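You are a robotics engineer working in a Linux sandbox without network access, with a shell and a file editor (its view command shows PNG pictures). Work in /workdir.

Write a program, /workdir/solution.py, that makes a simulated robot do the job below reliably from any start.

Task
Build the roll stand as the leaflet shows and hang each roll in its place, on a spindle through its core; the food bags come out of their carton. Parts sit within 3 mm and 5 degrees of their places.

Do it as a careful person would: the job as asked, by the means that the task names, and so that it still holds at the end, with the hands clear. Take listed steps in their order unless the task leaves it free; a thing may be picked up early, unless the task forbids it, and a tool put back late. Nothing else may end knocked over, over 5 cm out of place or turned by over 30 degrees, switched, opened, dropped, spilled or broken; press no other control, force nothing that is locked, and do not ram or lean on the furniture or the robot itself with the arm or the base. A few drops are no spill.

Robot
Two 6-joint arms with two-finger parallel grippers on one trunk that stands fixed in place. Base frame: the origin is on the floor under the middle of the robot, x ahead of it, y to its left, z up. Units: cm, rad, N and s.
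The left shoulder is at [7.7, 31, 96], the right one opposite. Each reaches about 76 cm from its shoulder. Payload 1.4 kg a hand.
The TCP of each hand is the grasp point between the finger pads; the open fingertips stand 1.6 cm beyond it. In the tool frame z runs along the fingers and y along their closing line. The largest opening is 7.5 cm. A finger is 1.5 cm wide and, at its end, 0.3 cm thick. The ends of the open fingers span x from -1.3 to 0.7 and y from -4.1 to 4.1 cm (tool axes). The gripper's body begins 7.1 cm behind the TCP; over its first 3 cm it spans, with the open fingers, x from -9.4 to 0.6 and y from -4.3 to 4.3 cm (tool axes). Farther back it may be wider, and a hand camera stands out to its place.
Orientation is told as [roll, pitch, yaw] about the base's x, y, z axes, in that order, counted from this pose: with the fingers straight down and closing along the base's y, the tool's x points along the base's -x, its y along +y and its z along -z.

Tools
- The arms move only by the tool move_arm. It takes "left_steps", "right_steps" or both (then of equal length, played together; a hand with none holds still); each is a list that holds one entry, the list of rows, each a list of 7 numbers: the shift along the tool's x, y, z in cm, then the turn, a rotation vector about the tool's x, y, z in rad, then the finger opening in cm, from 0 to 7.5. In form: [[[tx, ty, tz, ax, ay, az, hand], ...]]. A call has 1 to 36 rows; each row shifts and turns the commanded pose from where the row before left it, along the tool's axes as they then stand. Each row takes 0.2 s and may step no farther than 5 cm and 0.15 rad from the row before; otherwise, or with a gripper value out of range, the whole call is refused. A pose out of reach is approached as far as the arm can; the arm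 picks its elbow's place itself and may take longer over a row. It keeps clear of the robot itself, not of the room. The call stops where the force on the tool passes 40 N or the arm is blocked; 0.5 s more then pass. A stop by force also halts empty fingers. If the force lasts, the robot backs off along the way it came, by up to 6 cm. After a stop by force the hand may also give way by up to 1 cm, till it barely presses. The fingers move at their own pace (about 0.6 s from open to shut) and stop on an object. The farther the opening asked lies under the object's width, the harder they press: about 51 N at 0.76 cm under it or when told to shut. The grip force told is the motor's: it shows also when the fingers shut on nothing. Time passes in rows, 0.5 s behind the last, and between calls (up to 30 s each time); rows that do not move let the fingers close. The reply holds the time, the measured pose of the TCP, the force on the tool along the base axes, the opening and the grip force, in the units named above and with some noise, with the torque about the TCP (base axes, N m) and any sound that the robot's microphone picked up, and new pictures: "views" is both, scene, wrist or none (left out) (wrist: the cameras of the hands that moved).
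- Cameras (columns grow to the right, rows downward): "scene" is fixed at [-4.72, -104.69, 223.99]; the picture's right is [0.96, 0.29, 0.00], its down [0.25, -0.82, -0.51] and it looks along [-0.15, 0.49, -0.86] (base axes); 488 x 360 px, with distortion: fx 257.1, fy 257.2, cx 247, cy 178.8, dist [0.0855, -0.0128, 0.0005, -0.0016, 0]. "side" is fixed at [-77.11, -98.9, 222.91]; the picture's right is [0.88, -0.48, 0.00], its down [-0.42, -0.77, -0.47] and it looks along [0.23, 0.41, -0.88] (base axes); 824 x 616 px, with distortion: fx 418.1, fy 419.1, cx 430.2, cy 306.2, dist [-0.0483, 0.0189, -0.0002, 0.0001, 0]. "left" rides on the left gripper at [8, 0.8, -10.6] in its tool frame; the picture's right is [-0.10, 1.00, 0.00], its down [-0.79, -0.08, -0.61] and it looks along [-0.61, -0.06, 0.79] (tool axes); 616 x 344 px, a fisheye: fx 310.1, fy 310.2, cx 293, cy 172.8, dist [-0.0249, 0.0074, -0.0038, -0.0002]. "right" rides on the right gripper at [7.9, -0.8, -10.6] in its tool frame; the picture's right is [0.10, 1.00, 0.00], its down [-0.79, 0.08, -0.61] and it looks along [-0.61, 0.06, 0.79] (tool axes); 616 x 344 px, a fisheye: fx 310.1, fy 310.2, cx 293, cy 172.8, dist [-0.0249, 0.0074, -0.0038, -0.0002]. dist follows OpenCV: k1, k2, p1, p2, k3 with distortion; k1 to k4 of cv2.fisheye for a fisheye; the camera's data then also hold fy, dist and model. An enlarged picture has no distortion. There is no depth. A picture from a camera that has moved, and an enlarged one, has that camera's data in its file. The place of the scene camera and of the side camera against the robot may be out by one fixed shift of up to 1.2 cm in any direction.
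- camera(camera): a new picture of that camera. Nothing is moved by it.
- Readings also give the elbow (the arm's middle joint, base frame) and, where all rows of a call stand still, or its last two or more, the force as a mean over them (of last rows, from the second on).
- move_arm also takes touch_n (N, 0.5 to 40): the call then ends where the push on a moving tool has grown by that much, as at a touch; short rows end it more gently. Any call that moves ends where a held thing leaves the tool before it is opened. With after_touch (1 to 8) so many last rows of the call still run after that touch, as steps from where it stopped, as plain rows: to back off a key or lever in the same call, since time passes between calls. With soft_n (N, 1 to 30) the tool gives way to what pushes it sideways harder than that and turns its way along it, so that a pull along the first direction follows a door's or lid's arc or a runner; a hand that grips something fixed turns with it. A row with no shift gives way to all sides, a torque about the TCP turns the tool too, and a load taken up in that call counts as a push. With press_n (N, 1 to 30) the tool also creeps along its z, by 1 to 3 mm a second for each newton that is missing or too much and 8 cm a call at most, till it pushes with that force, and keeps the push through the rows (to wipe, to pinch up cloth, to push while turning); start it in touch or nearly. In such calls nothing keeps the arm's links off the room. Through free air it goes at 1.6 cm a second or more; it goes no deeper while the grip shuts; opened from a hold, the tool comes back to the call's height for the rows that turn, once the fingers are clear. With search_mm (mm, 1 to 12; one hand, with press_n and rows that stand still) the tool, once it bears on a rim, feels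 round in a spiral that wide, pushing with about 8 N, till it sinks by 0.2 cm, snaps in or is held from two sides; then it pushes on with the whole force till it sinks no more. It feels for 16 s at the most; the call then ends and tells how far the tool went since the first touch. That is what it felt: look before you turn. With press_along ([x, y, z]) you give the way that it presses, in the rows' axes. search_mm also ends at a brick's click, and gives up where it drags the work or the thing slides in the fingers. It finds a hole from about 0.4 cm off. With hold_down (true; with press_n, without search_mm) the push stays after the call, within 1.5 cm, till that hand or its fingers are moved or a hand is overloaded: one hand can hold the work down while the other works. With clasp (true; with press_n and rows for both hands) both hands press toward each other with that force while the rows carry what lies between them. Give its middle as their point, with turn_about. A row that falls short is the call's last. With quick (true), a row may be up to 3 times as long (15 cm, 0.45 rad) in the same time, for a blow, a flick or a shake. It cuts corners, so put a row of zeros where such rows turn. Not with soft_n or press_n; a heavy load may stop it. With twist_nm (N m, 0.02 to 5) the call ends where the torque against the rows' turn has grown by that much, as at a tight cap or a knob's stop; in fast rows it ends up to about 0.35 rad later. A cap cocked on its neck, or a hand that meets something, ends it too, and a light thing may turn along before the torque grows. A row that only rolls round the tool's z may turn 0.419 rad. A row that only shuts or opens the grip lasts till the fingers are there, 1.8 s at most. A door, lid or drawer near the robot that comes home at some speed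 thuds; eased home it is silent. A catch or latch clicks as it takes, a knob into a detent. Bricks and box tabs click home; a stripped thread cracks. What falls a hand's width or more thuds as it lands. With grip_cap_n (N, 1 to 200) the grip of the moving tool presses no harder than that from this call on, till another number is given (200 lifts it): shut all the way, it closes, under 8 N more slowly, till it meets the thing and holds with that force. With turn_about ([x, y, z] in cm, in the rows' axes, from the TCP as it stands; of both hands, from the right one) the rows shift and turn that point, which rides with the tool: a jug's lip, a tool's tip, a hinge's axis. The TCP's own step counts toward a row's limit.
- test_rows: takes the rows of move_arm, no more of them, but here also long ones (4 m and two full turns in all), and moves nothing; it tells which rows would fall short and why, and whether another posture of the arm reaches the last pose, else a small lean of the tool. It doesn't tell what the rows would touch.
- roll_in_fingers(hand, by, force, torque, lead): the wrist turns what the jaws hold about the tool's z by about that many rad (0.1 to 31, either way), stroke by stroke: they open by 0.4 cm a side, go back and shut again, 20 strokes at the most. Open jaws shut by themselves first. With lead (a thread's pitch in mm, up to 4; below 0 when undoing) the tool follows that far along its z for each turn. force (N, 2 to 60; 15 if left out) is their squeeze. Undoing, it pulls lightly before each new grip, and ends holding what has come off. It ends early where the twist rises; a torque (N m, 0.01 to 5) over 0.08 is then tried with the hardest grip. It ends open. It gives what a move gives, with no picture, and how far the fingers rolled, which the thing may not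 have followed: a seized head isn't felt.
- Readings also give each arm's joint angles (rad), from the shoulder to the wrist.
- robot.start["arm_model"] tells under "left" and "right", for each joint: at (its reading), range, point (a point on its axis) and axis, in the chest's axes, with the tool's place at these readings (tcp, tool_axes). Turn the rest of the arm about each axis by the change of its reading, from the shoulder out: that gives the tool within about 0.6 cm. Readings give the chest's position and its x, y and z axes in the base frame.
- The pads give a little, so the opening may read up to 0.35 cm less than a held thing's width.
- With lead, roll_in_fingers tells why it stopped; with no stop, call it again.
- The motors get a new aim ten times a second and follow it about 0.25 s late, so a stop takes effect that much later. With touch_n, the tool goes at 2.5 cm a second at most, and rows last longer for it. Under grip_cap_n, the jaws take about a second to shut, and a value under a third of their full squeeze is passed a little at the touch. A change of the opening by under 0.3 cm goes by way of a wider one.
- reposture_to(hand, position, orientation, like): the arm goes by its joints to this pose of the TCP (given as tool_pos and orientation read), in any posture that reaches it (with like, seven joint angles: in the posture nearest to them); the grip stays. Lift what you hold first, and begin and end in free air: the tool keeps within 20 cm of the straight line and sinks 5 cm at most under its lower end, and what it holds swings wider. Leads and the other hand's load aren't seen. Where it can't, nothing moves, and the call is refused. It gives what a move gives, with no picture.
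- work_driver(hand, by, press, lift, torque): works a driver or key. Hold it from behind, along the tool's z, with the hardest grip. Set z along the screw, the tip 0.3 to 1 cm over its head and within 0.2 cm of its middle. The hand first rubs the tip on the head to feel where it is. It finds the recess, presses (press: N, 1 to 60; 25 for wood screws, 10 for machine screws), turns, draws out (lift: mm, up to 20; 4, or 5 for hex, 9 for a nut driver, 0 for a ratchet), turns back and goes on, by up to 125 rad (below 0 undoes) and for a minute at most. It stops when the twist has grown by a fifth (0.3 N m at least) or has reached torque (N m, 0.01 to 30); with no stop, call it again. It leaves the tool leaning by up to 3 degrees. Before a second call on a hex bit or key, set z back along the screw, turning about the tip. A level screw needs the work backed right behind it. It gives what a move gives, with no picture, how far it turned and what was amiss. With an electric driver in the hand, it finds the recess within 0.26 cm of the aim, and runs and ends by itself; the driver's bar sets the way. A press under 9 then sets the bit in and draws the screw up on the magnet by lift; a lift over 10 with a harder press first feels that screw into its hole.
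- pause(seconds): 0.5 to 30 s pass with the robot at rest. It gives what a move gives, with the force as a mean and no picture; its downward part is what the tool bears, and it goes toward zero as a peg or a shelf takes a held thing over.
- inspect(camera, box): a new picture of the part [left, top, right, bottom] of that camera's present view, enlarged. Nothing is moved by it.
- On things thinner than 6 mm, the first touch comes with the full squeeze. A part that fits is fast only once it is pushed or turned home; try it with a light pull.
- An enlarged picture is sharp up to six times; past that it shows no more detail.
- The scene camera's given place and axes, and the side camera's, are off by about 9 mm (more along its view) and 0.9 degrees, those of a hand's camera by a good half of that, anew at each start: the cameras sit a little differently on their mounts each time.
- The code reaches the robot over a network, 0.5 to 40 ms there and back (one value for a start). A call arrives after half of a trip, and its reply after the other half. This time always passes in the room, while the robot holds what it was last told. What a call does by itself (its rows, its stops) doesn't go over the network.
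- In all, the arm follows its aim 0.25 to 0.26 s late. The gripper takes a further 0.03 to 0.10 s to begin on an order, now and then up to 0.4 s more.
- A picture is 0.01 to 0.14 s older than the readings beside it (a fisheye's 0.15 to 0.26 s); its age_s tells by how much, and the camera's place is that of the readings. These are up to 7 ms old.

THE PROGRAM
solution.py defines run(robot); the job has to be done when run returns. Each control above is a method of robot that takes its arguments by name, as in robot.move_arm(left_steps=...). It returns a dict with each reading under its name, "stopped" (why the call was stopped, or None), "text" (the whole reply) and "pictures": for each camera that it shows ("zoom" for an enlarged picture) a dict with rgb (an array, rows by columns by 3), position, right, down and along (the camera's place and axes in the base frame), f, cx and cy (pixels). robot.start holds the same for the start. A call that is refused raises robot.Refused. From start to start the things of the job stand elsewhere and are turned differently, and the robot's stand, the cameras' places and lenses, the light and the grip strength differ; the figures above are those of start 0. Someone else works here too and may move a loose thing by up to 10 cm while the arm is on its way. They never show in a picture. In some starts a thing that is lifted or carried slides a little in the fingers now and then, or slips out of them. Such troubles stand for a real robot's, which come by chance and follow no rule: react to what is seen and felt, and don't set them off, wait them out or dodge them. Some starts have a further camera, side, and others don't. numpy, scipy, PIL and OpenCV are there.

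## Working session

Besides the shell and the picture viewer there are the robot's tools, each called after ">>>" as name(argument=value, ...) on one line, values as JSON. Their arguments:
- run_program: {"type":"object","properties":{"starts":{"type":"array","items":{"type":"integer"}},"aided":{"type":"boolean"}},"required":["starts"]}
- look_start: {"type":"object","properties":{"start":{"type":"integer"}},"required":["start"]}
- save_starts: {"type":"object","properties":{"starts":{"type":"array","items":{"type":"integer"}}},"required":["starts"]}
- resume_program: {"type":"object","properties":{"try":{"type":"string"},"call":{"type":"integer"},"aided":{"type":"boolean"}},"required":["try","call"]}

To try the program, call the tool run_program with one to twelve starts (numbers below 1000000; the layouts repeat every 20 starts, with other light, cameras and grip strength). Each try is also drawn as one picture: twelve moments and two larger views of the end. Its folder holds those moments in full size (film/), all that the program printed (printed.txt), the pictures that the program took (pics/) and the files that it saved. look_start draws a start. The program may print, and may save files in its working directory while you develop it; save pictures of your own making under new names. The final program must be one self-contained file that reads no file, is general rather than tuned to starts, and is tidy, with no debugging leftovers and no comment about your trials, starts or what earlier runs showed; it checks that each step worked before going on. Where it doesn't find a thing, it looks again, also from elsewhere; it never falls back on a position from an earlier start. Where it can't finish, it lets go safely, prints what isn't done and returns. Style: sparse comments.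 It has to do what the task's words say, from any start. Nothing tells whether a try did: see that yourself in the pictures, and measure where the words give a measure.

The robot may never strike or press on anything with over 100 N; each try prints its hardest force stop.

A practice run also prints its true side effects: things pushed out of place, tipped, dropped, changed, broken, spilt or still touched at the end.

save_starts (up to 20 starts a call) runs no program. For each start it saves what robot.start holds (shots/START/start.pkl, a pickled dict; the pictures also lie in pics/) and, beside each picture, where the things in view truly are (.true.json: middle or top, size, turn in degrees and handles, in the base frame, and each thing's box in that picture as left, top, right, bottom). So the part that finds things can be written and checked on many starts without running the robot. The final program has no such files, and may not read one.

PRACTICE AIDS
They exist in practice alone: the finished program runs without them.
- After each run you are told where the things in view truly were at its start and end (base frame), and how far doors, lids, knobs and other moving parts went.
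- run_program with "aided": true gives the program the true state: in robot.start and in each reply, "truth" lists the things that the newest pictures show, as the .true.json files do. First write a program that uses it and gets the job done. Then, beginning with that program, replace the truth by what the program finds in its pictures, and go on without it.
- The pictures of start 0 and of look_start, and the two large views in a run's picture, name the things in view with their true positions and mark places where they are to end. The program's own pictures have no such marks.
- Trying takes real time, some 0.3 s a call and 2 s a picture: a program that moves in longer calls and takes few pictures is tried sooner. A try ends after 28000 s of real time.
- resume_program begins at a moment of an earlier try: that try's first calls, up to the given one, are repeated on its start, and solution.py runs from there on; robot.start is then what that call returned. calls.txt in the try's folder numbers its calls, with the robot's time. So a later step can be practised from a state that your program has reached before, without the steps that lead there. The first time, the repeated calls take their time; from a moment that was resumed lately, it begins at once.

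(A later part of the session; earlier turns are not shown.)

View /workdir/runs/002_start1/pics/000_side.png

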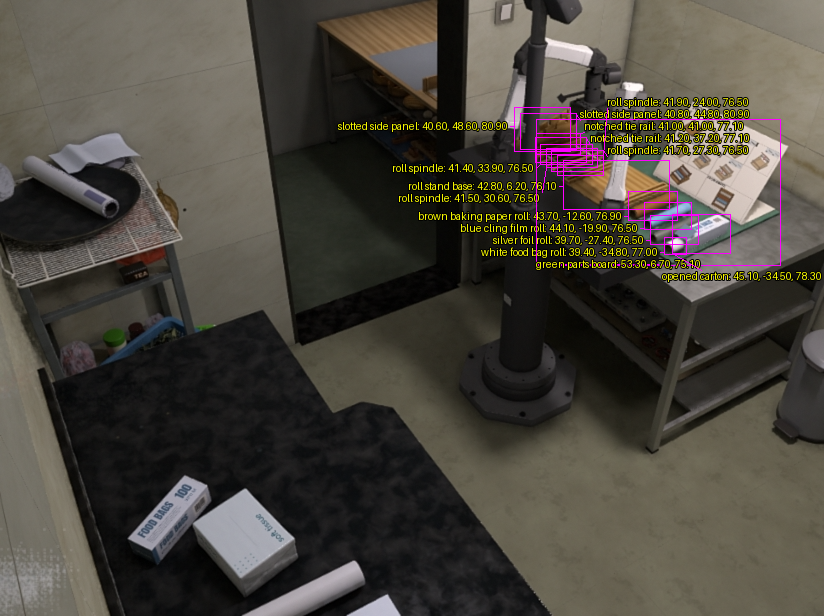

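View /workdir/shots/0/pics/000_right.png

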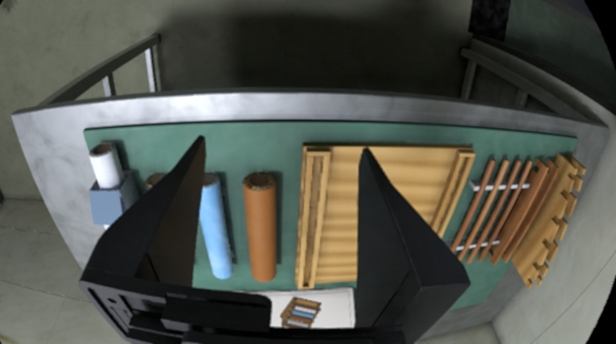

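```bash
cd /workdir; cat > tab.py <<'E'
import json,glob,pickle
for s in range(20):
    seen={}
    for c in ['side','scene','left','right']:
        try: d=json.load(open(f'shots/{s}/pics/000_{c}.true.json'))
        except: continue
        for t in d['things']:
            seen[(t['name'],tuple(t['centre']))]=t
    d=pickle.load(open(f'shots/{s}/start.pkl','rb'))
    print('== start',s,list(d['pictures']),d['left_tool_pos'],d['right_tool_pos'], d['chest position'])
    for k,t in sorted(seen.items(),key=lambda kv:-kv[0][1][1]):
        print('   ',t['name'],t['centre'],t['size'],t['yaw'],t['tilt'],t['foot_top_z'],{a:b for a,b in t.items() if a not in('name','centre','size','yaw','tilt','foot_top_z','box')} or '')
E
python3 tab.py
```

```text
== start 0 ['scene', 'right', 'left', 'side'] [26.77, 45.59, 96.52] [29.12, -16.4, 99.02] [0.01, -0.03, 96.01]
    slotted side panel [55.3, 42.7, 80.9] [28.0, 1.0, 11.8] 0.0 0 [75.0, 86.8] 
    slotted side panel [55.3, 38.9, 80.9] [28.0, 1.0, 11.8] 0.0 0 [75.0, 86.8] 
    notched tie rail [55.3, 35.1, 77.1] [26.0, 0.8, 3.2] 0.0 0 [75.5, 78.7] 
    notched tie rail [55.4, 31.3, 77.1] [26.0, 0.8, 3.2] 0.0 0 [75.5, 78.7] 
    roll spindle [55.4, 28.0, 76.5] [26.2, 1.2, 1.2] 0.0 9 [75.8, 77.2] 
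    roll spindle [55.4, 24.7, 76.5] [26.2, 1.2, 1.2] 0.0 9 [75.8, 77.2] 
    roll spindle [55.4, 21.4, 76.5] [26.2, 1.2, 1.2] 0.0 9 [75.8, 77.2] 
    roll spindle [55.4, 18.1, 76.5] [26.2, 1.2, 1.2] 0.0 9 [75.8, 77.2] 
    roll stand base [55.5, 0.2, 76.1] [26.2, 29.6, 2.8] -90.0 0 [74.7, 77.5] 
    brown baking paper roll [55.6, -18.6, 76.9] [20.0, 4.3, 4.3] 0.0 0 [74.7, 79.0] 
    blue cling film roll [55.7, -25.9, 76.5] [20.0, 3.6, 3.6] 0.0 0 [74.7, 78.3] 
    silver foil roll [55.7, -33.2, 76.5] [20.0, 3.5, 3.5] 0.0 0 [74.7, 78.2] 
    opened carton [56.0, -40.5, 78.3] [5.4, 21.5, 7.2] -90.0 0 [74.7, 81.9] 
    white food bag roll [50.2, -40.6, 77.0] [20.0, 4.0, 4.0] 0.0 0 [74.9, 79.0] 
== start 1 ['scene', 'right', 'left', 'side'] [34.03, 19.93, 96.77] [26.6, -6.79, 96.77] [0.02, -0.0, 95.99]
    slotted side panel [40.6, 48.6, 80.9] [28.0, 1.0, 11.8] 3.0 0 [75.0, 86.8] 
    slotted side panel [40.8, 44.8, 80.9] [28.0, 1.0, 11.8] 3.0 0 [75.0, 86.8] 
    notched tie rail [41.0, 41.0, 77.1] [26.0, 0.8, 3.2] 3.0 0 [75.5, 78.7] 
    notched tie rail [41.2, 37.2, 77.1] [26.0, 0.8, 3.2] 3.0 0 [75.5, 78.7] 
    roll spindle [41.4, 33.9, 76.5] [26.2, 1.2, 1.2] 3.0 9 [75.8, 77.2] 
    roll spindle [41.5, 30.6, 76.5] [26.2, 1.2, 1.2] 3.0 9 [75.8, 77.2] 
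    roll spindle [41.7, 27.3, 76.5] [26.2, 1.2, 1.2] 3.0 9 [75.8, 77.2] 
    roll spindle [41.9, 24.0, 76.5] [26.2, 1.2, 1.2] 3.0 9 [75.8, 77.2] 
    green parts board [53.3, 6.7, 75.1] [90.0, 56.0, 3.2] -87.0 0 [73.5, 76.7] 
    roll stand base [42.8, 6.2, 76.1] [26.2, 29.6, 2.8] -87.0 0 [74.7, 77.5] 
    brown baking paper roll [43.7, -12.6, 76.9] [20.0, 4.3, 4.3] 3.0 0 [74.7, 79.0] 
    blue cling film roll [44.1, -19.9, 76.5] [20.0, 3.6, 3.6] 3.0 0 [74.7, 78.3] 
    silver foil roll [39.7, -27.4, 76.5] [20.0, 3.5, 3.5] 2.0 23 [74.2, 78.8] 
    opened carton [45.1, -34.5, 78.3] [5.4, 21.5, 7.2] -87.0 0 [74.7, 81.9] 
    white food bag roll [39.4, -34.8, 77.0] [20.0, 4.0, 4.0] 3.0 0 [74.9, 79.0] 
== start 2 ['scene', 'right', 'left', 'side'] [29.26, 41.48, 96.77] [30.58, -24.99, 96.84] [0.01, 0.01, 96.01]
    roll spindle [44.6, 42.5, 74.1] [26.2, 1.2, 1.2] 2.0 0 [73.5, 74.7] 
    slotted side panel [44.1, 34.4, 80.9] [28.0, 1.0, 11.8] 3.0 0 [75.0, 86.8] 
    slotted side panel [44.3, 30.6, 80.9] [28.0, 1.0, 11.8] 3.0 0 [75.0, 86.8] 
    notched tie rail [44.5, 26.8, 77.1] [26.0, 0.8, 3.2] 3.0 0 [75.5, 78.7] 
    notched tie rail [44.7, 23.0, 77.1] [26.0, 0.8, 3.2] 3.0 0 [75.5, 78.7] 
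    roll spindle [44.9, 19.7, 76.5] [26.2, 1.2, 1.2] 3.0 9 [75.8, 77.2] 
    roll spindle [45.3, 13.1, 76.5] [26.2, 1.2, 1.2] 3.0 9 [75.8, 77.2] 
    roll spindle [45.5, 9.8, 76.5] [26.2, 1.2, 1.2] 3.0 9 [75.8, 77.2] 
    green parts board [57.0, -7.4, 75.1] [90.0, 56.0, 3.2] -87.0 0 [73.5, 76.7] 
    roll stand base [46.5, -8.0, 76.1] [26.2, 29.6, 2.8] -87.0 0 [74.7, 77.5] 
    brown baking paper roll [47.6, -26.8, 76.9] [20.0, 4.3, 4.3] 3.0 0 [74.7, 79.0] 
    blue cling film roll [48.0, -34.1, 76.5] [20.0, 3.6, 3.6] 3.0 0 [74.7, 78.3] 
    silver foil roll [48.4, -41.4, 76.5] [20.0, 3.5, 3.5] 3.0 0 [74.7, 78.2] 
    opened carton [49.0, -48.6, 78.3] [5.4, 21.5, 7.2] -87.0 0 [74.7, 81.9] 
    white food bag roll [43.3, -49.0, 77.0] [20.0, 4.0, 4.0] 3.0 0 [74.9, 79.0] 
== start 3 ['scene', 'right', 'left', 'side'] [26.34, 46.22, 96.77] [30.8, -12.7, 96.79] [-0.01, -0.01, 96.01]
    slotted side panel [49.9, 44.8, 80.9] [28.0, 1.0, 11.8] 2.0 0 [75.0, 86.8] 
    slotted side panel [50.1, 41.0, 80.9] [28.0, 1.0, 11.8] 2.0 0 [75.0, 86.8] 
    notched tie rail [50.2, 37.2, 77.1] [26.0, 0.8, 3.2] 2.0 0 [75.5, 78.7] 
    notched tie rail [50.4, 33.4, 77.1] [26.0, 0.8, 3.2] 2.0 0 [75.5, 78.7] 
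    roll spindle [50.5, 30.1, 76.5] [26.2, 1.2, 1.2] 2.0 9 [75.8, 77.2] 
    roll spindle [50.7, 26.8, 76.5] [26.2, 1.2, 1.2] 2.0 9 [75.8, 77.2] 
    roll spindle [50.8, 23.5, 76.5] [26.2, 1.2, 1.2] 2.0 9 [75.8, 77.2] 
    roll spindle [51.0, 20.2, 76.5] [26.2, 1.2, 1.2] 2.0 9 [75.8, 77.2] 
    green parts board [62.2, 2.8, 75.1] [90.0, 56.0, 3.2] -88.0 0 [73.5, 76.7] 
    roll stand base [51.7, 2.3, 76.1] [26.2, 29.6, 2.8] -88.0 0 [74.7, 77.5] 
    brown baking paper roll [52.5, -16.4, 76.9] [20.0, 4.3, 4.3] 2.0 0 [74.7, 79.0] 
    blue cling film roll [52.8, -23.7, 76.5] [20.0, 3.6, 3.6] 2.0 0 [74.7, 78.3] 
    silver foil roll [53.1, -31.0, 76.5] [20.0, 3.5, 3.5] 2.0 0 [74.7, 78.2] 
    opened carton [53.7, -38.3, 78.3] [5.4, 21.5, 7.2] -88.0 0 [74.7, 81.9] 
    white food bag roll [48.0, -38.6, 77.0] [20.0, 4.0, 4.0] 2.0 0 [74.9, 79.0] 
== start 4 ['scene', 'right', 'left', 'side'] [28.03, 43.85, 101.06] [28.68, -17.01, 101.76] [0.01, 0.01, 96.0]
    slotted side panel [41.5, 41.1, 80.9] [28.0, 1.0, 11.8] 2.0 0 [75.0, 86.8] 
    slotted side panel [41.7, 37.3, 80.9] [28.0, 1.0, 11.8] 2.0 0 [75.0, 86.8] 
    notched tie rail [41.9, 33.5, 77.1] [26.0, 0.8, 3.2] 2.0 0 [75.5, 78.7] 
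    notched tie rail [42.0, 29.7, 77.1] [26.0, 0.8, 3.2] 2.0 0 [75.5, 78.7] 
    roll spindle [42.1, 26.4, 76.5] [26.2, 1.2, 1.2] 2.0 9 [75.8, 77.2] 
    roll spindle [42.3, 23.1, 76.5] [26.2, 1.2, 1.2] 2.0 9 [75.8, 77.2] 
    roll spindle [42.4, 19.8, 76.5] [26.2, 1.2, 1.2] 2.0 9 [75.8, 77.2] 
    roll spindle [42.5, 16.5, 76.5] [26.2, 1.2, 1.2] 2.0 9 [75.8, 77.2] 
    green parts board [53.8, -0.9, 75.1] [90.0, 56.0, 3.2] -88.0 0 [73.5, 76.7] 
    roll stand base [43.3, -1.3, 76.1] [26.2, 29.6, 2.8] -88.0 0 [74.7, 77.5] 
    brown baking paper roll [44.0, -20.1, 76.9] [20.0, 4.3, 4.3] 2.0 0 [74.7, 79.0] 
    blue cling film roll [44.3, -27.4, 76.5] [20.0, 3.6, 3.6] 2.0 0 [74.7, 78.3] 
    silver foil roll [44.6, -34.7, 76.5] [20.0, 3.5, 3.5] 2.0 0 [74.7, 78.2] 
    opened carton [45.1, -42.0, 78.3] [5.4, 21.5, 7.2] -88.0 0 [74.7, 81.9] 
    white food bag roll [36.2, -50.4, 75.5] [20.0, 4.0, 4.0] 171.0 0 [73.5, 77.5] 
== start 5 ['scene', 'right', 'left', 'side'] [26.01, 46.54, 96.83] [30.83, -12.59, 96.89] [-0.01, -0.01, 95.99]
    slotted side panel [46.7, 44.4, 80.9] [28.0, 1.0, 11.8] -1.0 0 [75.0, 86.8] 
    slotted side panel [46.6, 40.6, 80.9] [28.0, 1.0, 11.8] -1.0 0 [75.0, 86.8] 
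    notched tie rail [46.6, 36.8, 77.1] [26.0, 0.8, 3.2] -1.0 0 [75.5, 78.7] 
    notched tie rail [46.5, 33.0, 77.1] [26.0, 0.8, 3.2] -1.0 0 [75.5, 78.7] 
    roll spindle [46.5, 29.7, 76.5] [26.2, 1.2, 1.2] -1.0 9 [75.8, 77.2] 
    roll spindle [46.4, 26.4, 76.5] [26.2, 1.2, 1.2] -1.0 9 [75.8, 77.2] 
    roll spindle [46.4, 23.1, 76.5] [26.2, 1.2, 1.2] -1.0 9 [75.8, 77.2] 
    roll spindle [46.4, 19.8, 76.5] [26.2, 1.2, 1.2] -1.0 9 [75.8, 77.2] 
    roll stand base [45.9, 4.5, 76.1] [26.2, 29.6, 2.8] 88.0 0 [74.7, 77.5] 
    green parts board [56.7, 1.8, 75.1] [90.0, 56.0, 3.2] -91.0 0 [73.5, 76.7] 
    brown baking paper roll [45.9, -16.9, 76.9] [20.0, 4.3, 4.3] -1.0 0 [74.7, 79.0] 
    blue cling film roll [45.9, -24.2, 76.5] [20.0, 3.6, 3.6] -1.0 0 [74.7, 78.3] 
    silver foil roll [45.8, -31.5, 76.5] [20.0, 3.5, 3.5] -1.0 0 [74.7, 78.2] 
    white food bag roll [40.2, -38.7, 77.0] [20.0, 4.0, 4.0] -1.0 0 [74.9, 79.0] 
    opened carton [45.9, -38.8, 78.3] [5.4, 21.5, 7.2] -91.0 0 [74.7, 81.9] 
== start 6 ['scene', 'right', 'left', 'side'] [24.73, 48.1, 96.83] [32.16, -9.38, 96.72] [-0.0, 0.01, 95.99]
    slotted side panel [45.9, 50.8, 80.9] [28.0, 1.0, 11.8] 0.0 0 [75.0, 86.8] 
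    slotted side panel [45.9, 47.0, 80.9] [28.0, 1.0, 11.8] 0.0 0 [75.0, 86.8] 
    notched tie rail [46.0, 43.2, 77.1] [26.0, 0.8, 3.2] 0.0 0 [75.5, 78.7] 
    notched tie rail [46.0, 39.4, 77.1] [26.0, 0.8, 3.2] 0.0 0 [75.5, 78.7] 
    roll spindle [46.0, 36.1, 76.5] [26.2, 1.2, 1.2] 0.0 9 [75.8, 77.2] 
    roll spindle [46.0, 32.8, 76.5] [26.2, 1.2, 1.2] 0.0 9 [75.8, 77.2] 
    roll spindle [46.0, 29.5, 76.5] [26.2, 1.2, 1.2] 0.0 9 [75.8, 77.2] 
    roll spindle [46.0, 26.2, 76.5] [26.2, 1.2, 1.2] 0.0 9 [75.8, 77.2] 
    green parts board [56.6, 8.4, 75.1] [90.0, 56.0, 3.2] -90.0 0 [73.5, 76.7] 
    roll stand base [46.1, 8.3, 76.1] [26.2, 29.6, 2.8] -90.0 0 [74.7, 77.5] 
    brown baking paper roll [46.2, -10.5, 76.9] [20.0, 4.3, 4.3] 0.0 0 [74.7, 79.0] 
    roll stand leaflet [74.5, -13.6, 88.0] [42.0, 19.3, 26.5] -90.0 0 [74.7, 101.2] 
    blue cling film roll [46.2, -17.8, 76.5] [20.0, 3.6, 3.6] 0.0 0 [74.7, 78.3] 
    silver foil roll [46.2, -25.1, 76.5] [20.0, 3.5, 3.5] 0.0 0 [74.7, 78.2] 
    opened carton [46.5, -32.4, 78.3] [5.4, 21.5, 7.2] -90.0 0 [74.7, 81.9] 
    white food bag roll [35.4, -44.1, 75.5] [20.0, 4.0, 4.0] -7.0 0 [73.5, 77.5] 
== start 7 ['scene', 'right', 'left', 'side'] [30.34, 39.19, 96.56] [27.73, -27.91, 101.76] [-0.01, -0.01, 96.0]
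    slotted side panel [50.9, 28.9, 80.9] [28.0, 1.0, 11.8] 1.0 0 [75.0, 86.8] 
    slotted side panel [51.0, 25.1, 80.9] [28.0, 1.0, 11.8] 1.0 0 [75.0, 86.8] 
    notched tie rail [51.1, 21.3, 77.1] [26.0, 0.8, 3.2] 1.0 0 [75.5, 78.7] 
    notched tie rail [51.1, 17.5, 77.1] [26.0, 0.8, 3.2] 1.0 0 [75.5, 78.7] 
    roll spindle [51.2, 14.2, 76.5] [26.2, 1.2, 1.2] 1.0 9 [75.8, 77.2] 
    roll spindle [51.3, 10.9, 76.5] [26.2, 1.2, 1.2] 1.0 9 [75.8, 77.2] 
    roll spindle [51.4, 7.6, 76.5] [26.2, 1.2, 1.2] 1.0 9 [75.8, 77.2] 
    roll spindle [51.4, 4.3, 76.5] [26.2, 1.2, 1.2] 1.0 9 [75.8, 77.2] 
    roll stand base [51.8, -13.6, 76.1] [26.2, 29.6, 2.8] -89.0 0 [74.7, 77.5] 
    brown baking paper roll [52.2, -32.4, 76.9] [20.0, 4.3, 4.3] 1.0 0 [74.7, 79.0] 
    blue cling film roll [52.3, -39.7, 76.5] [20.0, 3.6, 3.6] 1.0 0 [74.7, 78.3] 
    silver foil roll [52.5, -47.0, 76.5] [20.0, 3.5, 3.5] 1.0 0 [74.7, 78.2] 
    opened carton [52.9, -54.3, 78.3] [5.4, 21.5, 7.2] -89.0 0 [74.7, 81.9] 
    white food bag roll [44.9, -64.0, 75.6] [20.0, 4.0, 4.0] -178.0 79 [73.2, 77.9] 
== start 8 ['scene', 'right', 'left', 'side'] [28.44, 43.1, 99.87] [34.27, -19.45, 96.76] [-0.0, -0.02, 95.98]
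    slotted side panel [48.9, 39.1, 80.9] [28.0, 1.0, 11.8] -2.0 0 [75.0, 86.8] 
    slotted side panel [48.8, 35.3, 80.9] [28.0, 1.0, 11.8] -2.0 0 [75.0, 86.8] 
    notched tie rail [48.7, 31.5, 77.1] [26.0, 0.8, 3.2] -2.0 0 [75.5, 78.7] 
    notched tie rail [48.6, 27.7, 77.1] [26.0, 0.8, 3.2] -2.0 0 [75.5, 78.7] 
    roll spindle [48.5, 24.4, 76.5] [26.2, 1.2, 1.2] -2.0 9 [75.8, 77.2] 
    roll spindle [48.4, 21.1, 76.5] [26.2, 1.2, 1.2] -2.0 9 [75.8, 77.2] 
    roll spindle [48.3, 17.8, 76.5] [26.2, 1.2, 1.2] -2.0 9 [75.8, 77.2] 
    roll spindle [48.2, 14.5, 76.5] [26.2, 1.2, 1.2] -2.0 9 [75.8, 77.2] 
    roll stand base [47.7, -3.4, 76.1] [26.2, 29.6, 2.8] -92.0 0 [74.7, 77.5] 
    green parts board [58.2, -3.7, 75.1] [90.0, 56.0, 3.2] -92.0 0 [73.5, 76.7] 
    brown baking paper roll [47.2, -22.2, 76.9] [20.0, 4.3, 4.3] -2.0 0 [74.7, 79.0] 
    roll stand leaflet [75.4, -26.2, 88.0] [42.0, 19.3, 26.5] -92.0 0 [74.7, 101.2] 
    blue cling film roll [46.9, -29.5, 76.5] [20.0, 3.6, 3.6] -2.0 0 [74.7, 78.3] 
    silver foil roll [46.7, -36.8, 76.5] [20.0, 3.5, 3.5] -2.0 0 [74.7, 78.2] 
    opened carton [46.8, -44.1, 78.3] [5.4, 21.5, 7.2] -92.0 0 [74.7, 81.9] 
    white food bag roll [43.9, -54.8, 75.6] [20.0, 4.0, 4.0] -10.0 90 [73.5, 77.6] 
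== start 9 ['scene', 'right', 'left', 'side'] [29.86, 25.56, 103.0] [27.23, -3.0, 96.73] [0.01, 0.01, 96.01]
    slotted side panel [35.1, 53.6, 80.9] [28.0, 1.0, 11.8] 0.0 0 [75.0, 86.8] 
    slotted side panel [35.1, 49.8, 80.9] [28.0, 1.0, 11.8] 0.0 0 [75.0, 86.8] 
    notched tie rail [35.2, 46.0, 77.1] [26.0, 0.8, 3.2] 0.0 0 [75.5, 78.7] 
    notched tie rail [35.2, 42.2, 77.1] [26.0, 0.8, 3.2] 0.0 0 [75.5, 78.7] 
    roll spindle [35.2, 38.9, 76.5] [26.2, 1.2, 1.2] 0.0 9 [75.8, 77.2] 
    roll spindle [35.3, 35.6, 76.5] [26.2, 1.2, 1.2] 0.0 9 [75.8, 77.2] 
    roll spindle [35.3, 32.3, 76.5] [26.2, 1.2, 1.2] 0.0 9 [75.8, 77.2] 
    roll spindle [35.3, 29.0, 76.5] [26.2, 1.2, 1.2] 0.0 9 [75.8, 77.2] 
    green parts board [45.9, 11.2, 75.1] [90.0, 56.0, 3.2] -90.0 0 [73.5, 76.7] 
    roll stand base [35.4, 11.1, 76.1] [26.2, 29.6, 2.8] -90.0 0 [74.7, 77.5] 
    brown baking paper roll [35.6, -7.7, 76.9] [20.0, 4.3, 4.3] 0.0 0 [74.7, 79.0] 
    roll stand leaflet [64.0, -10.7, 88.0] [42.0, 19.3, 26.5] -90.0 0 [74.7, 101.2] 
    blue cling film roll [43.0, -14.7, 76.5] [20.0, 3.6, 3.6] 1.0 0 [74.7, 78.3] 
    silver foil roll [35.7, -22.3, 76.5] [20.0, 3.5, 3.5] 0.0 0 [74.7, 78.2] 
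    white food bag roll [30.3, -29.6, 77.0] [20.0, 4.0, 4.0] 0.0 0 [74.9, 79.0] 
    opened carton [36.0, -29.6, 78.3] [5.4, 21.5, 7.2] -90.0 0 [74.7, 81.9] 
== start 10 ['scene', 'right', 'left', 'side'] [30.68, 37.68, 96.73] [31.53, -28.76, 96.81] [-0.0, -0.0, 96.01]
    slotted side panel [41.3, 29.2, 80.9] [28.0, 1.0, 11.8] 0.0 0 [75.0, 86.8] 
    slotted side panel [41.3, 25.4, 80.9] [28.0, 1.0, 11.8] 0.0 0 [75.0, 86.8] 
    notched tie rail [41.3, 21.6, 77.1] [26.0, 0.8, 3.2] 0.0 0 [75.5, 78.7] 
    notched tie rail [41.3, 17.8, 77.1] [26.0, 0.8, 3.2] 0.0 0 [75.5, 78.7] 
    roll spindle [41.3, 14.5, 76.5] [26.2, 1.2, 1.2] 0.0 9 [75.8, 77.2] 
    roll spindle [41.3, 11.2, 76.5] [26.2, 1.2, 1.2] 0.0 9 [75.8, 77.2] 
    roll spindle [41.3, 7.9, 76.5] [26.2, 1.2, 1.2] 0.0 9 [75.8, 77.2] 
    roll spindle [41.3, 4.6, 76.5] [26.2, 1.2, 1.2] 0.0 9 [75.8, 77.2] 
    roll stand base [41.2, -13.3, 76.1] [26.2, 29.6, 2.8] -90.0 0 [74.7, 77.5] 
    green parts board [51.7, -13.3, 75.1] [90.0, 56.0, 3.2] -90.0 0 [73.5, 76.7] 
    brown baking paper roll [41.2, -32.1, 76.9] [20.0, 4.3, 4.3] 0.0 0 [74.7, 79.0] 
    roll stand leaflet [69.5, -35.4, 88.0] [42.0, 19.3, 26.5] -90.0 0 [74.7, 101.2] 
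    blue cling film roll [45.7, -39.8, 76.5] [20.0, 3.6, 3.6] -170.0 23 [74.1, 78.9] 
    silver foil roll [41.1, -46.7, 76.5] [20.0, 3.5, 3.5] 0.0 0 [74.7, 78.2] 
    white food bag roll [26.3, -52.8, 76.7] [20.0, 4.0, 4.0] 88.0 0 [74.7, 78.7] 
    opened carton [41.3, -54.0, 78.3] [5.4, 21.5, 7.2] -90.0 0 [74.7, 81.9] 
== start 11 ['scene', 'right', 'left', 'side'] [23.7, 49.23, 96.77] [28.39, -43.29, 100.39] [-0.02, 0.0, 96.01]
    slotted side panel [51.8, 53.9, 80.9] [28.0, 1.0, 11.8] -2.0 0 [75.0, 86.8] 
    slotted side panel [51.7, 50.1, 80.9] [28.0, 1.0, 11.8] -2.0 0 [75.0, 86.8] 
    notched tie rail [51.5, 46.3, 77.1] [26.0, 0.8, 3.2] -2.0 0 [75.5, 78.7] 
    notched tie rail [51.4, 42.5, 77.1] [26.0, 0.8, 3.2] -2.0 0 [75.5, 78.7] 
    roll spindle [51.3, 39.2, 76.5] [26.2, 1.2, 1.2] -2.0 9 [75.8, 77.2] 
    roll spindle [51.3, 35.9, 76.5] [26.2, 1.2, 1.2] -2.0 9 [75.8, 77.2] 
    roll spindle [51.2, 32.6, 76.5] [26.2, 1.2, 1.2] -2.0 9 [75.8, 77.2] 
    roll spindle [51.1, 29.3, 76.5] [26.2, 1.2, 1.2] -2.0 9 [75.8, 77.2] 
    roll stand base [50.6, 11.4, 76.1] [26.2, 29.6, 2.8] -92.0 0 [74.7, 77.5] 
    brown baking paper roll [50.0, -7.4, 76.9] [20.0, 4.3, 4.3] -2.0 0 [74.7, 79.0] 
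    blue cling film roll [49.8, -14.7, 76.5] [20.0, 3.6, 3.6] -2.0 0 [74.7, 78.3] 
    silver foil roll [49.6, -22.0, 76.5] [20.0, 3.5, 3.5] -2.0 0 [74.7, 78.2] 
    opened carton [49.7, -29.3, 78.3] [5.4, 21.5, 7.2] -92.0 0 [74.7, 81.9] 
    white food bag roll [44.2, -39.9, 75.5] [20.0, 4.0, 4.0] -15.0 0 [73.5, 77.5] 
== start 12 ['scene', 'right', 'left', 'side'] [22.74, 50.12, 96.72] [27.01, -3.42, 96.77] [-0.0, -0.01, 95.99]
    slotted side panel [47.5, 54.1, 80.9] [28.0, 1.0, 11.8] -2.0 0 [75.0, 86.8] 
    slotted side panel [47.4, 50.3, 80.9] [28.0, 1.0, 11.8] -2.0 0 [75.0, 86.8] 
    notched tie rail [47.3, 46.5, 77.1] [26.0, 0.8, 3.2] -2.0 0 [75.5, 78.7] 
    notched tie rail [47.2, 42.7, 77.1] [26.0, 0.8, 3.2] -2.0 0 [75.5, 78.7] 
    roll spindle [47.1, 39.3, 76.5] [26.2, 1.2, 1.2] -2.0 9 [75.8, 77.2] 
    roll spindle [47.0, 36.0, 76.5] [26.2, 1.2, 1.2] -2.0 9 [75.8, 77.2] 
    roll spindle [46.9, 32.7, 76.5] [26.2, 1.2, 1.2] -2.0 9 [75.8, 77.2] 
    roll spindle [46.8, 29.4, 76.5] [26.2, 1.2, 1.2] -2.0 9 [75.8, 77.2] 
    roll stand base [46.3, 11.6, 76.1] [26.2, 29.6, 2.8] -92.0 0 [74.7, 77.5] 
    green parts board [56.8, 11.3, 75.1] [90.0, 56.0, 3.2] -92.0 0 [73.5, 76.7] 
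    brown baking paper roll [45.8, -7.2, 76.9] [20.0, 4.3, 4.3] -2.0 0 [74.7, 79.0] 
    blue cling film roll [45.6, -14.5, 76.5] [20.0, 3.6, 3.6] -2.0 0 [74.7, 78.3] 
    silver foil roll [52.7, -22.4, 76.5] [20.0, 3.5, 3.5] 178.0 29 [74.1, 78.9] 
    white food bag roll [39.7, -29.0, 77.0] [20.0, 4.0, 4.0] -2.0 0 [74.9, 79.0] 
    opened carton [45.4, -29.1, 78.3] [5.4, 21.5, 7.2] -92.0 0 [74.7, 81.9] 
== start 13 ['scene', 'right', 'left', 'side'] [26.61, 45.54, 96.63] [25.7, -47.17, 96.63] [0.02, 0.0, 96.02]
    slotted side panel [50.3, 44.9, 80.9] [28.0, 1.0, 11.8] 2.0 0 [75.0, 86.8] 
    slotted side panel [50.5, 41.1, 80.9] [28.0, 1.0, 11.8] 2.0 0 [75.0, 86.8] 
    notched tie rail [50.6, 37.3, 77.1] [26.0, 0.8, 3.2] 2.0 0 [75.5, 78.7] 
    notched tie rail [50.8, 33.5, 77.1] [26.0, 0.8, 3.2] 2.0 0 [75.5, 78.7] 
    roll spindle [50.9, 30.2, 76.5] [26.2, 1.2, 1.2] 2.0 9 [75.8, 77.2] 
    roll spindle [51.1, 26.9, 76.5] [26.2, 1.2, 1.2] 2.0 9 [75.8, 77.2] 
    roll spindle [51.2, 23.6, 76.5] [26.2, 1.2, 1.2] 2.0 9 [75.8, 77.2] 
    roll spindle [51.3, 20.3, 76.5] [26.2, 1.2, 1.2] 2.0 9 [75.8, 77.2] 
    roll stand base [52.1, 2.4, 76.1] [26.2, 29.6, 2.8] -88.0 0 [74.7, 77.5] 
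    brown baking paper roll [52.9, -16.3, 76.9] [20.0, 4.3, 4.3] 2.0 0 [74.7, 79.0] 
    blue cling film roll [53.2, -23.6, 76.5] [20.0, 3.6, 3.6] 2.0 0 [74.7, 78.3] 
    silver foil roll [53.5, -30.9, 76.5] [20.0, 3.5, 3.5] 2.0 0 [74.7, 78.2] 
    opened carton [54.0, -38.2, 78.3] [5.4, 21.5, 7.2] -88.0 0 [74.7, 81.9] 
    white food bag roll [46.2, -49.8, 75.5] [20.0, 4.0, 4.0] 175.0 0 [73.5, 77.5] 
== start 14 ['scene', 'right', 'left', 'side'] [28.66, 42.71, 96.9] [36.05, -24.5, 96.85] [-0.01, -0.0, 96.01]
    slotted side panel [47.1, 37.2, 80.9] [28.0, 1.0, 11.8] -1.0 0 [75.0, 86.8] 
    slotted side panel [47.0, 33.4, 80.9] [28.0, 1.0, 11.8] -1.0 0 [75.0, 86.8] 
    notched tie rail [47.0, 29.6, 77.1] [26.0, 0.8, 3.2] -1.0 0 [75.5, 78.7] 
    notched tie rail [47.0, 25.8, 77.1] [26.0, 0.8, 3.2] -1.0 0 [75.5, 78.7] 
    roll spindle [46.9, 22.5, 76.5] [26.2, 1.2, 1.2] -1.0 9 [75.8, 77.2] 
    roll spindle [46.9, 19.2, 76.5] [26.2, 1.2, 1.2] -1.0 9 [75.8, 77.2] 
    roll spindle [46.9, 15.9, 76.5] [26.2, 1.2, 1.2] -1.0 9 [75.8, 77.2] 
    roll spindle [46.8, 12.6, 76.5] [26.2, 1.2, 1.2] -1.0 9 [75.8, 77.2] 
    roll stand base [43.6, -4.6, 76.1] [26.2, 29.6, 2.8] 88.0 0 [74.7, 77.5] 
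    green parts board [57.2, -5.4, 75.1] [90.0, 56.0, 3.2] -91.0 0 [73.5, 76.7] 
    brown baking paper roll [46.5, -24.1, 76.9] [20.0, 4.3, 4.3] -1.0 0 [74.7, 79.0] 
    roll stand leaflet [74.8, -27.5, 88.0] [42.0, 19.3, 26.5] -91.0 0 [74.7, 101.2] 
    blue cling film roll [46.4, -31.4, 76.5] [20.0, 3.6, 3.6] -1.0 0 [74.7, 78.3] 
    silver foil roll [42.1, -38.6, 76.5] [20.0, 3.5, 3.5] 180.0 23 [74.2, 78.8] 
    white food bag roll [40.8, -45.9, 77.0] [20.0, 4.0, 4.0] -1.0 0 [74.9, 79.0] 
    opened carton [46.5, -46.0, 78.3] [5.4, 21.5, 7.2] -91.0 0 [74.7, 81.9] 
== start 15 ['scene', 'right', 'left', 'side'] [28.82, 42.78, 96.82] [29.12, -16.37, 98.92] [0.02, -0.0, 95.99]
    roll spindle [56.2, 45.5, 74.1] [26.2, 1.2, 1.2] 165.0 0 [73.5, 74.7] 
    slotted side panel [48.7, 35.9, 80.9] [28.0, 1.0, 11.8] 3.0 0 [75.0, 86.8] 
    slotted side panel [48.9, 32.1, 80.9] [28.0, 1.0, 11.8] 3.0 0 [75.0, 86.8] 
    notched tie rail [49.0, 28.3, 77.1] [26.0, 0.8, 3.2] 3.0 0 [75.5, 78.7] 
    notched tie rail [49.2, 24.6, 77.1] [26.0, 0.8, 3.2] 3.0 0 [75.5, 78.7] 
    roll spindle [49.4, 21.2, 76.5] [26.2, 1.2, 1.2] 3.0 9 [75.8, 77.2] 
    roll spindle [49.7, 14.6, 76.5] [26.2, 1.2, 1.2] 3.0 9 [75.8, 77.2] 
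    roll spindle [49.8, 11.3, 76.5] [26.2, 1.2, 1.2] 3.0 9 [75.8, 77.2] 
    roll stand base [46.9, -5.8, 76.1] [26.2, 29.6, 2.8] -176.0 0 [74.7, 77.5] 
    green parts board [61.1, -6.0, 75.1] [90.0, 56.0, 3.2] -87.0 0 [73.5, 76.7] 
    brown baking paper roll [51.4, -25.3, 76.9] [20.0, 4.3, 4.3] 3.0 0 [74.7, 79.0] 
    blue cling film roll [51.8, -32.6, 76.5] [20.0, 3.6, 3.6] 3.0 0 [74.7, 78.3] 
    silver foil roll [52.1, -39.9, 76.5] [20.0, 3.5, 3.5] 3.0 0 [74.7, 78.2] 
    opened carton [52.7, -47.2, 78.3] [5.4, 21.5, 7.2] -87.0 0 [74.7, 81.9] 
    white food bag roll [46.9, -47.4, 77.0] [20.0, 4.0, 4.0] 3.0 0 [74.9, 79.0] 
== start 16 ['scene', 'right', 'left', 'side'] [28.87, 42.58, 100.99] [31.55, -23.77, 96.84] [-0.0, 0.01, 95.97]
    slotted side panel [45.3, 40.0, 80.9] [28.0, 1.0, 11.8] 0.0 0 [75.0, 86.8] 
    slotted side panel [45.2, 36.2, 80.9] [28.0, 1.0, 11.8] 0.0 0 [75.0, 86.8] 
    notched tie rail [45.2, 32.4, 77.1] [26.0, 0.8, 3.2] 0.0 0 [75.5, 78.7] 
    notched tie rail [45.2, 28.6, 77.1] [26.0, 0.8, 3.2] 0.0 0 [75.5, 78.7] 
    roll spindle [45.2, 25.3, 76.5] [26.2, 1.2, 1.2] 0.0 9 [75.8, 77.2] 
    roll spindle [45.1, 22.0, 76.5] [26.2, 1.2, 1.2] 0.0 9 [75.8, 77.2] 
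    roll spindle [45.1, 18.7, 76.5] [26.2, 1.2, 1.2] 0.0 9 [75.8, 77.2] 
    roll spindle [45.1, 15.4, 76.5] [26.2, 1.2, 1.2] 0.0 9 [75.8, 77.2] 
    roll stand base [45.0, -2.5, 76.1] [26.2, 29.6, 2.8] -90.0 0 [74.7, 77.5] 
    green parts board [55.5, -2.6, 75.1] [90.0, 56.0, 3.2] -90.0 0 [73.5, 76.7] 
    brown baking paper roll [44.8, -21.3, 76.9] [20.0, 4.3, 4.3] 0.0 0 [74.7, 79.0] 
    roll stand leaflet [73.2, -24.7, 88.0] [42.0, 19.3, 26.5] -90.0 0 [74.7, 101.2] 
    blue cling film roll [41.8, -33.4, 76.5] [20.0, 3.6, 3.6] -16.0 22 [74.1, 78.9] 
    white food bag roll [39.2, -43.2, 77.0] [20.0, 4.0, 4.0] 0.0 0 [74.9, 79.0] 
    opened carton [44.9, -43.2, 78.3] [5.4, 21.5, 7.2] -90.0 0 [74.7, 81.9] 
    silver foil roll [40.4, -54.1, 75.3] [20.0, 3.5, 3.5] 170.0 0 [73.5, 77.0] 
== start 17 ['scene', 'right', 'left', 'side'] [27.07, 45.01, 100.71] [25.22, -47.65, 99.5] [0.0, 0.01, 95.99]
    slotted side panel [54.0, 42.7, 80.9] [28.0, 1.0, 11.8] 0.0 0 [75.0, 86.8] 
    slotted side panel [54.0, 38.9, 80.9] [28.0, 1.0, 11.8] 0.0 0 [75.0, 86.8] 
    notched tie rail [54.0, 35.1, 77.1] [26.0, 0.8, 3.2] 0.0 0 [75.5, 78.7] 
    notched tie rail [54.0, 31.3, 77.1] [26.0, 0.8, 3.2] 0.0 0 [75.5, 78.7] 
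    roll spindle [54.0, 28.0, 76.5] [26.2, 1.2, 1.2] 0.0 9 [75.8, 77.2] 
    roll spindle [54.0, 24.7, 76.5] [26.2, 1.2, 1.2] 0.0 9 [75.8, 77.2] 
    roll spindle [54.0, 21.4, 76.5] [26.2, 1.2, 1.2] 0.0 9 [75.8, 77.2] 
    roll spindle [54.0, 18.1, 76.5] [26.2, 1.2, 1.2] 0.0 9 [75.8, 77.2] 
    roll stand base [54.0, 0.2, 76.1] [26.2, 29.6, 2.8] -90.0 0 [74.7, 77.5] 
    brown baking paper roll [54.0, -18.6, 76.9] [20.0, 4.3, 4.3] 0.0 0 [74.7, 79.0] 
    blue cling film roll [60.4, -26.2, 76.5] [20.0, 3.6, 3.6] -180.0 10 [74.4, 78.7] 
    silver foil roll [47.5, -32.9, 76.5] [20.0, 3.5, 3.5] 6.0 0 [74.7, 78.2] 
    opened carton [54.2, -40.5, 78.3] [5.4, 21.5, 7.2] -90.0 0 [74.7, 81.9] 
    white food bag roll [55.0, -47.7, 75.5] [20.0, 4.0, 4.0] -175.0 0 [73.5, 77.5] 
== start 18 ['scene', 'right', 'left', 'side'] [26.01, 46.62, 100.68] [31.89, -9.55, 96.77] [0.0, 0.03, 95.97]
    slotted side panel [48.8, 45.5, 80.9] [28.0, 1.0, 11.8] 3.0 0 [75.0, 86.8] 
    slotted side panel [49.0, 41.7, 80.9] [28.0, 1.0, 11.8] 3.0 0 [75.0, 86.8] 
    notched tie rail [49.2, 37.9, 77.1] [26.0, 0.8, 3.2] 3.0 0 [75.5, 78.7] 
    notched tie rail [49.4, 34.1, 77.1] [26.0, 0.8, 3.2] 3.0 0 [75.5, 78.7] 
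    roll spindle [49.6, 30.8, 76.5] [26.2, 1.2, 1.2] 3.0 9 [75.8, 77.2] 
    roll spindle [49.8, 27.5, 76.5] [26.2, 1.2, 1.2] 3.0 9 [75.8, 77.2] 
    roll spindle [50.0, 24.2, 76.5] [26.2, 1.2, 1.2] 3.0 9 [75.8, 77.2] 
    roll spindle [50.2, 20.9, 76.5] [26.2, 1.2, 1.2] 3.0 9 [75.8, 77.2] 
    green parts board [61.7, 3.6, 75.1] [90.0, 56.0, 3.2] -87.0 0 [73.5, 76.7] 
    roll stand base [51.2, 3.0, 76.1] [26.2, 29.6, 2.8] -87.0 0 [74.7, 77.5] 
    brown baking paper roll [52.3, -15.7, 76.9] [20.0, 4.3, 4.3] 3.0 0 [74.7, 79.0] 
    blue cling film roll [52.7, -23.0, 76.5] [20.0, 3.6, 3.6] 3.0 0 [74.7, 78.3] 
    silver foil roll [53.1, -30.3, 76.5] [20.0, 3.5, 3.5] 3.0 0 [74.7, 78.2] 
    opened carton [53.8, -37.6, 78.3] [5.4, 21.5, 7.2] -87.0 0 [74.7, 81.9] 
    white food bag roll [48.1, -37.9, 77.0] [20.0, 4.0, 4.0] 3.0 0 [74.9, 79.0] 
== start 19 ['scene', 'right', 'left', 'side'] [29.88, 39.74, 96.65] [30.8, -24.74, 96.82] [-0.01, 0.0, 95.99]
    slotted side panel [34.0, 37.7, 80.9] [28.0, 1.0, 11.8] 0.0 0 [75.0, 86.8] 
    slotted side panel [34.0, 33.9, 80.9] [28.0, 1.0, 11.8] 0.0 0 [75.0, 86.8] 
    notched tie rail [34.0, 30.1, 77.1] [26.0, 0.8, 3.2] 0.0 0 [75.5, 78.7] 
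    notched tie rail [34.0, 26.3, 77.1] [26.0, 0.8, 3.2] 0.0 0 [75.5, 78.7] 
    roll spindle [34.0, 23.0, 76.5] [26.2, 1.2, 1.2] 0.0 9 [75.8, 77.2] 
    roll spindle [34.0, 19.7, 76.5] [26.2, 1.2, 1.2] 0.0 9 [75.8, 77.2] 
    roll spindle [34.0, 16.4, 76.5] [26.2, 1.2, 1.2] 0.0 9 [75.8, 77.2] 
    roll spindle [34.0, 13.1, 76.5] [26.2, 1.2, 1.2] 0.0 9 [75.8, 77.2] 
    roll stand base [34.0, -4.8, 76.1] [26.2, 29.6, 2.8] -90.0 0 [74.7, 77.5] 
    green parts board [44.5, -4.8, 75.1] [90.0, 56.0, 3.2] -90.0 0 [73.5, 76.7] 
    brown baking paper roll [34.0, -23.6, 76.9] [20.0, 4.3, 4.3] 0.0 0 [74.7, 79.0] 
    roll stand leaflet [62.4, -26.8, 88.0] [42.0, 19.3, 26.5] -90.0 0 [74.7, 101.2] 
    blue cling film roll [34.0, -30.9, 76.5] [20.0, 3.6, 3.6] 0.0 0 [74.7, 78.3] 
    opened carton [34.2, -45.5, 78.3] [5.4, 21.5, 7.2] -90.0 0 [74.7, 81.9] 
    white food bag roll [19.4, -46.1, 76.7] [20.0, 4.0, 4.0] 94.0 0 [74.7, 78.7] 
    silver foil roll [33.4, -52.9, 75.3] [20.0, 3.5, 3.5] -5.0 0 [73.5, 77.0] 
```

```bash
cd /workdir; cat > mont.py <<'E'
import sys,cv2,numpy as np
def mont(paths,cols,out,scale=1.0,labels=None):
    ims=[cv2.imread(p) if isinstance(p,str) else p for p in paths]
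    ims=[cv2.resize(i,None,fx=scale,fy=scale,interpolation=cv2.INTER_CUBIC if scale>1 else cv2.INTER_AREA) for i in ims]
    h=max(i.shape[0] for i in ims);w=max(i.shape[1] for i in ims)
    rows=(len(ims)+cols-1)//cols
    M=np.zeros((rows*h,cols*w,3),np.uint8)
    for k,i in enumerate(ims):
        r,c=divmod(k,cols);M[r*h:r*h+i.shape[0],c*w:c*w+i.shape[1]]=i
        lab=labels[k] if labels else (paths[k].split('/')[-1] if isinstance(paths[k],str) else str(k))
        cv2.putText(M,lab,(c*w+4,r*h+14),cv2.FONT_HERSHEY_SIMPLEX,0.45,(0,255,255),1)
    cv2.imwrite(out,M)
if __name__=='__main__':
    mont(sys.argv[4:],int(sys.argv[2]),sys.argv[1],float(sys.argv[3]))
E
mkdir -p v; python3 -c "
from mont import mont
mont([f'shots/{s}/pics/000_right.png' for s in range(20)],4,'v/a.png',0.7,[str(s) for s in range(20)])
mont([f'shots/{s}/pics/000_scene.png' for s in range(20)],5,'v/b.png',0.75,[str(s) for s in range(20)])
"
```

```text
(no output)
```

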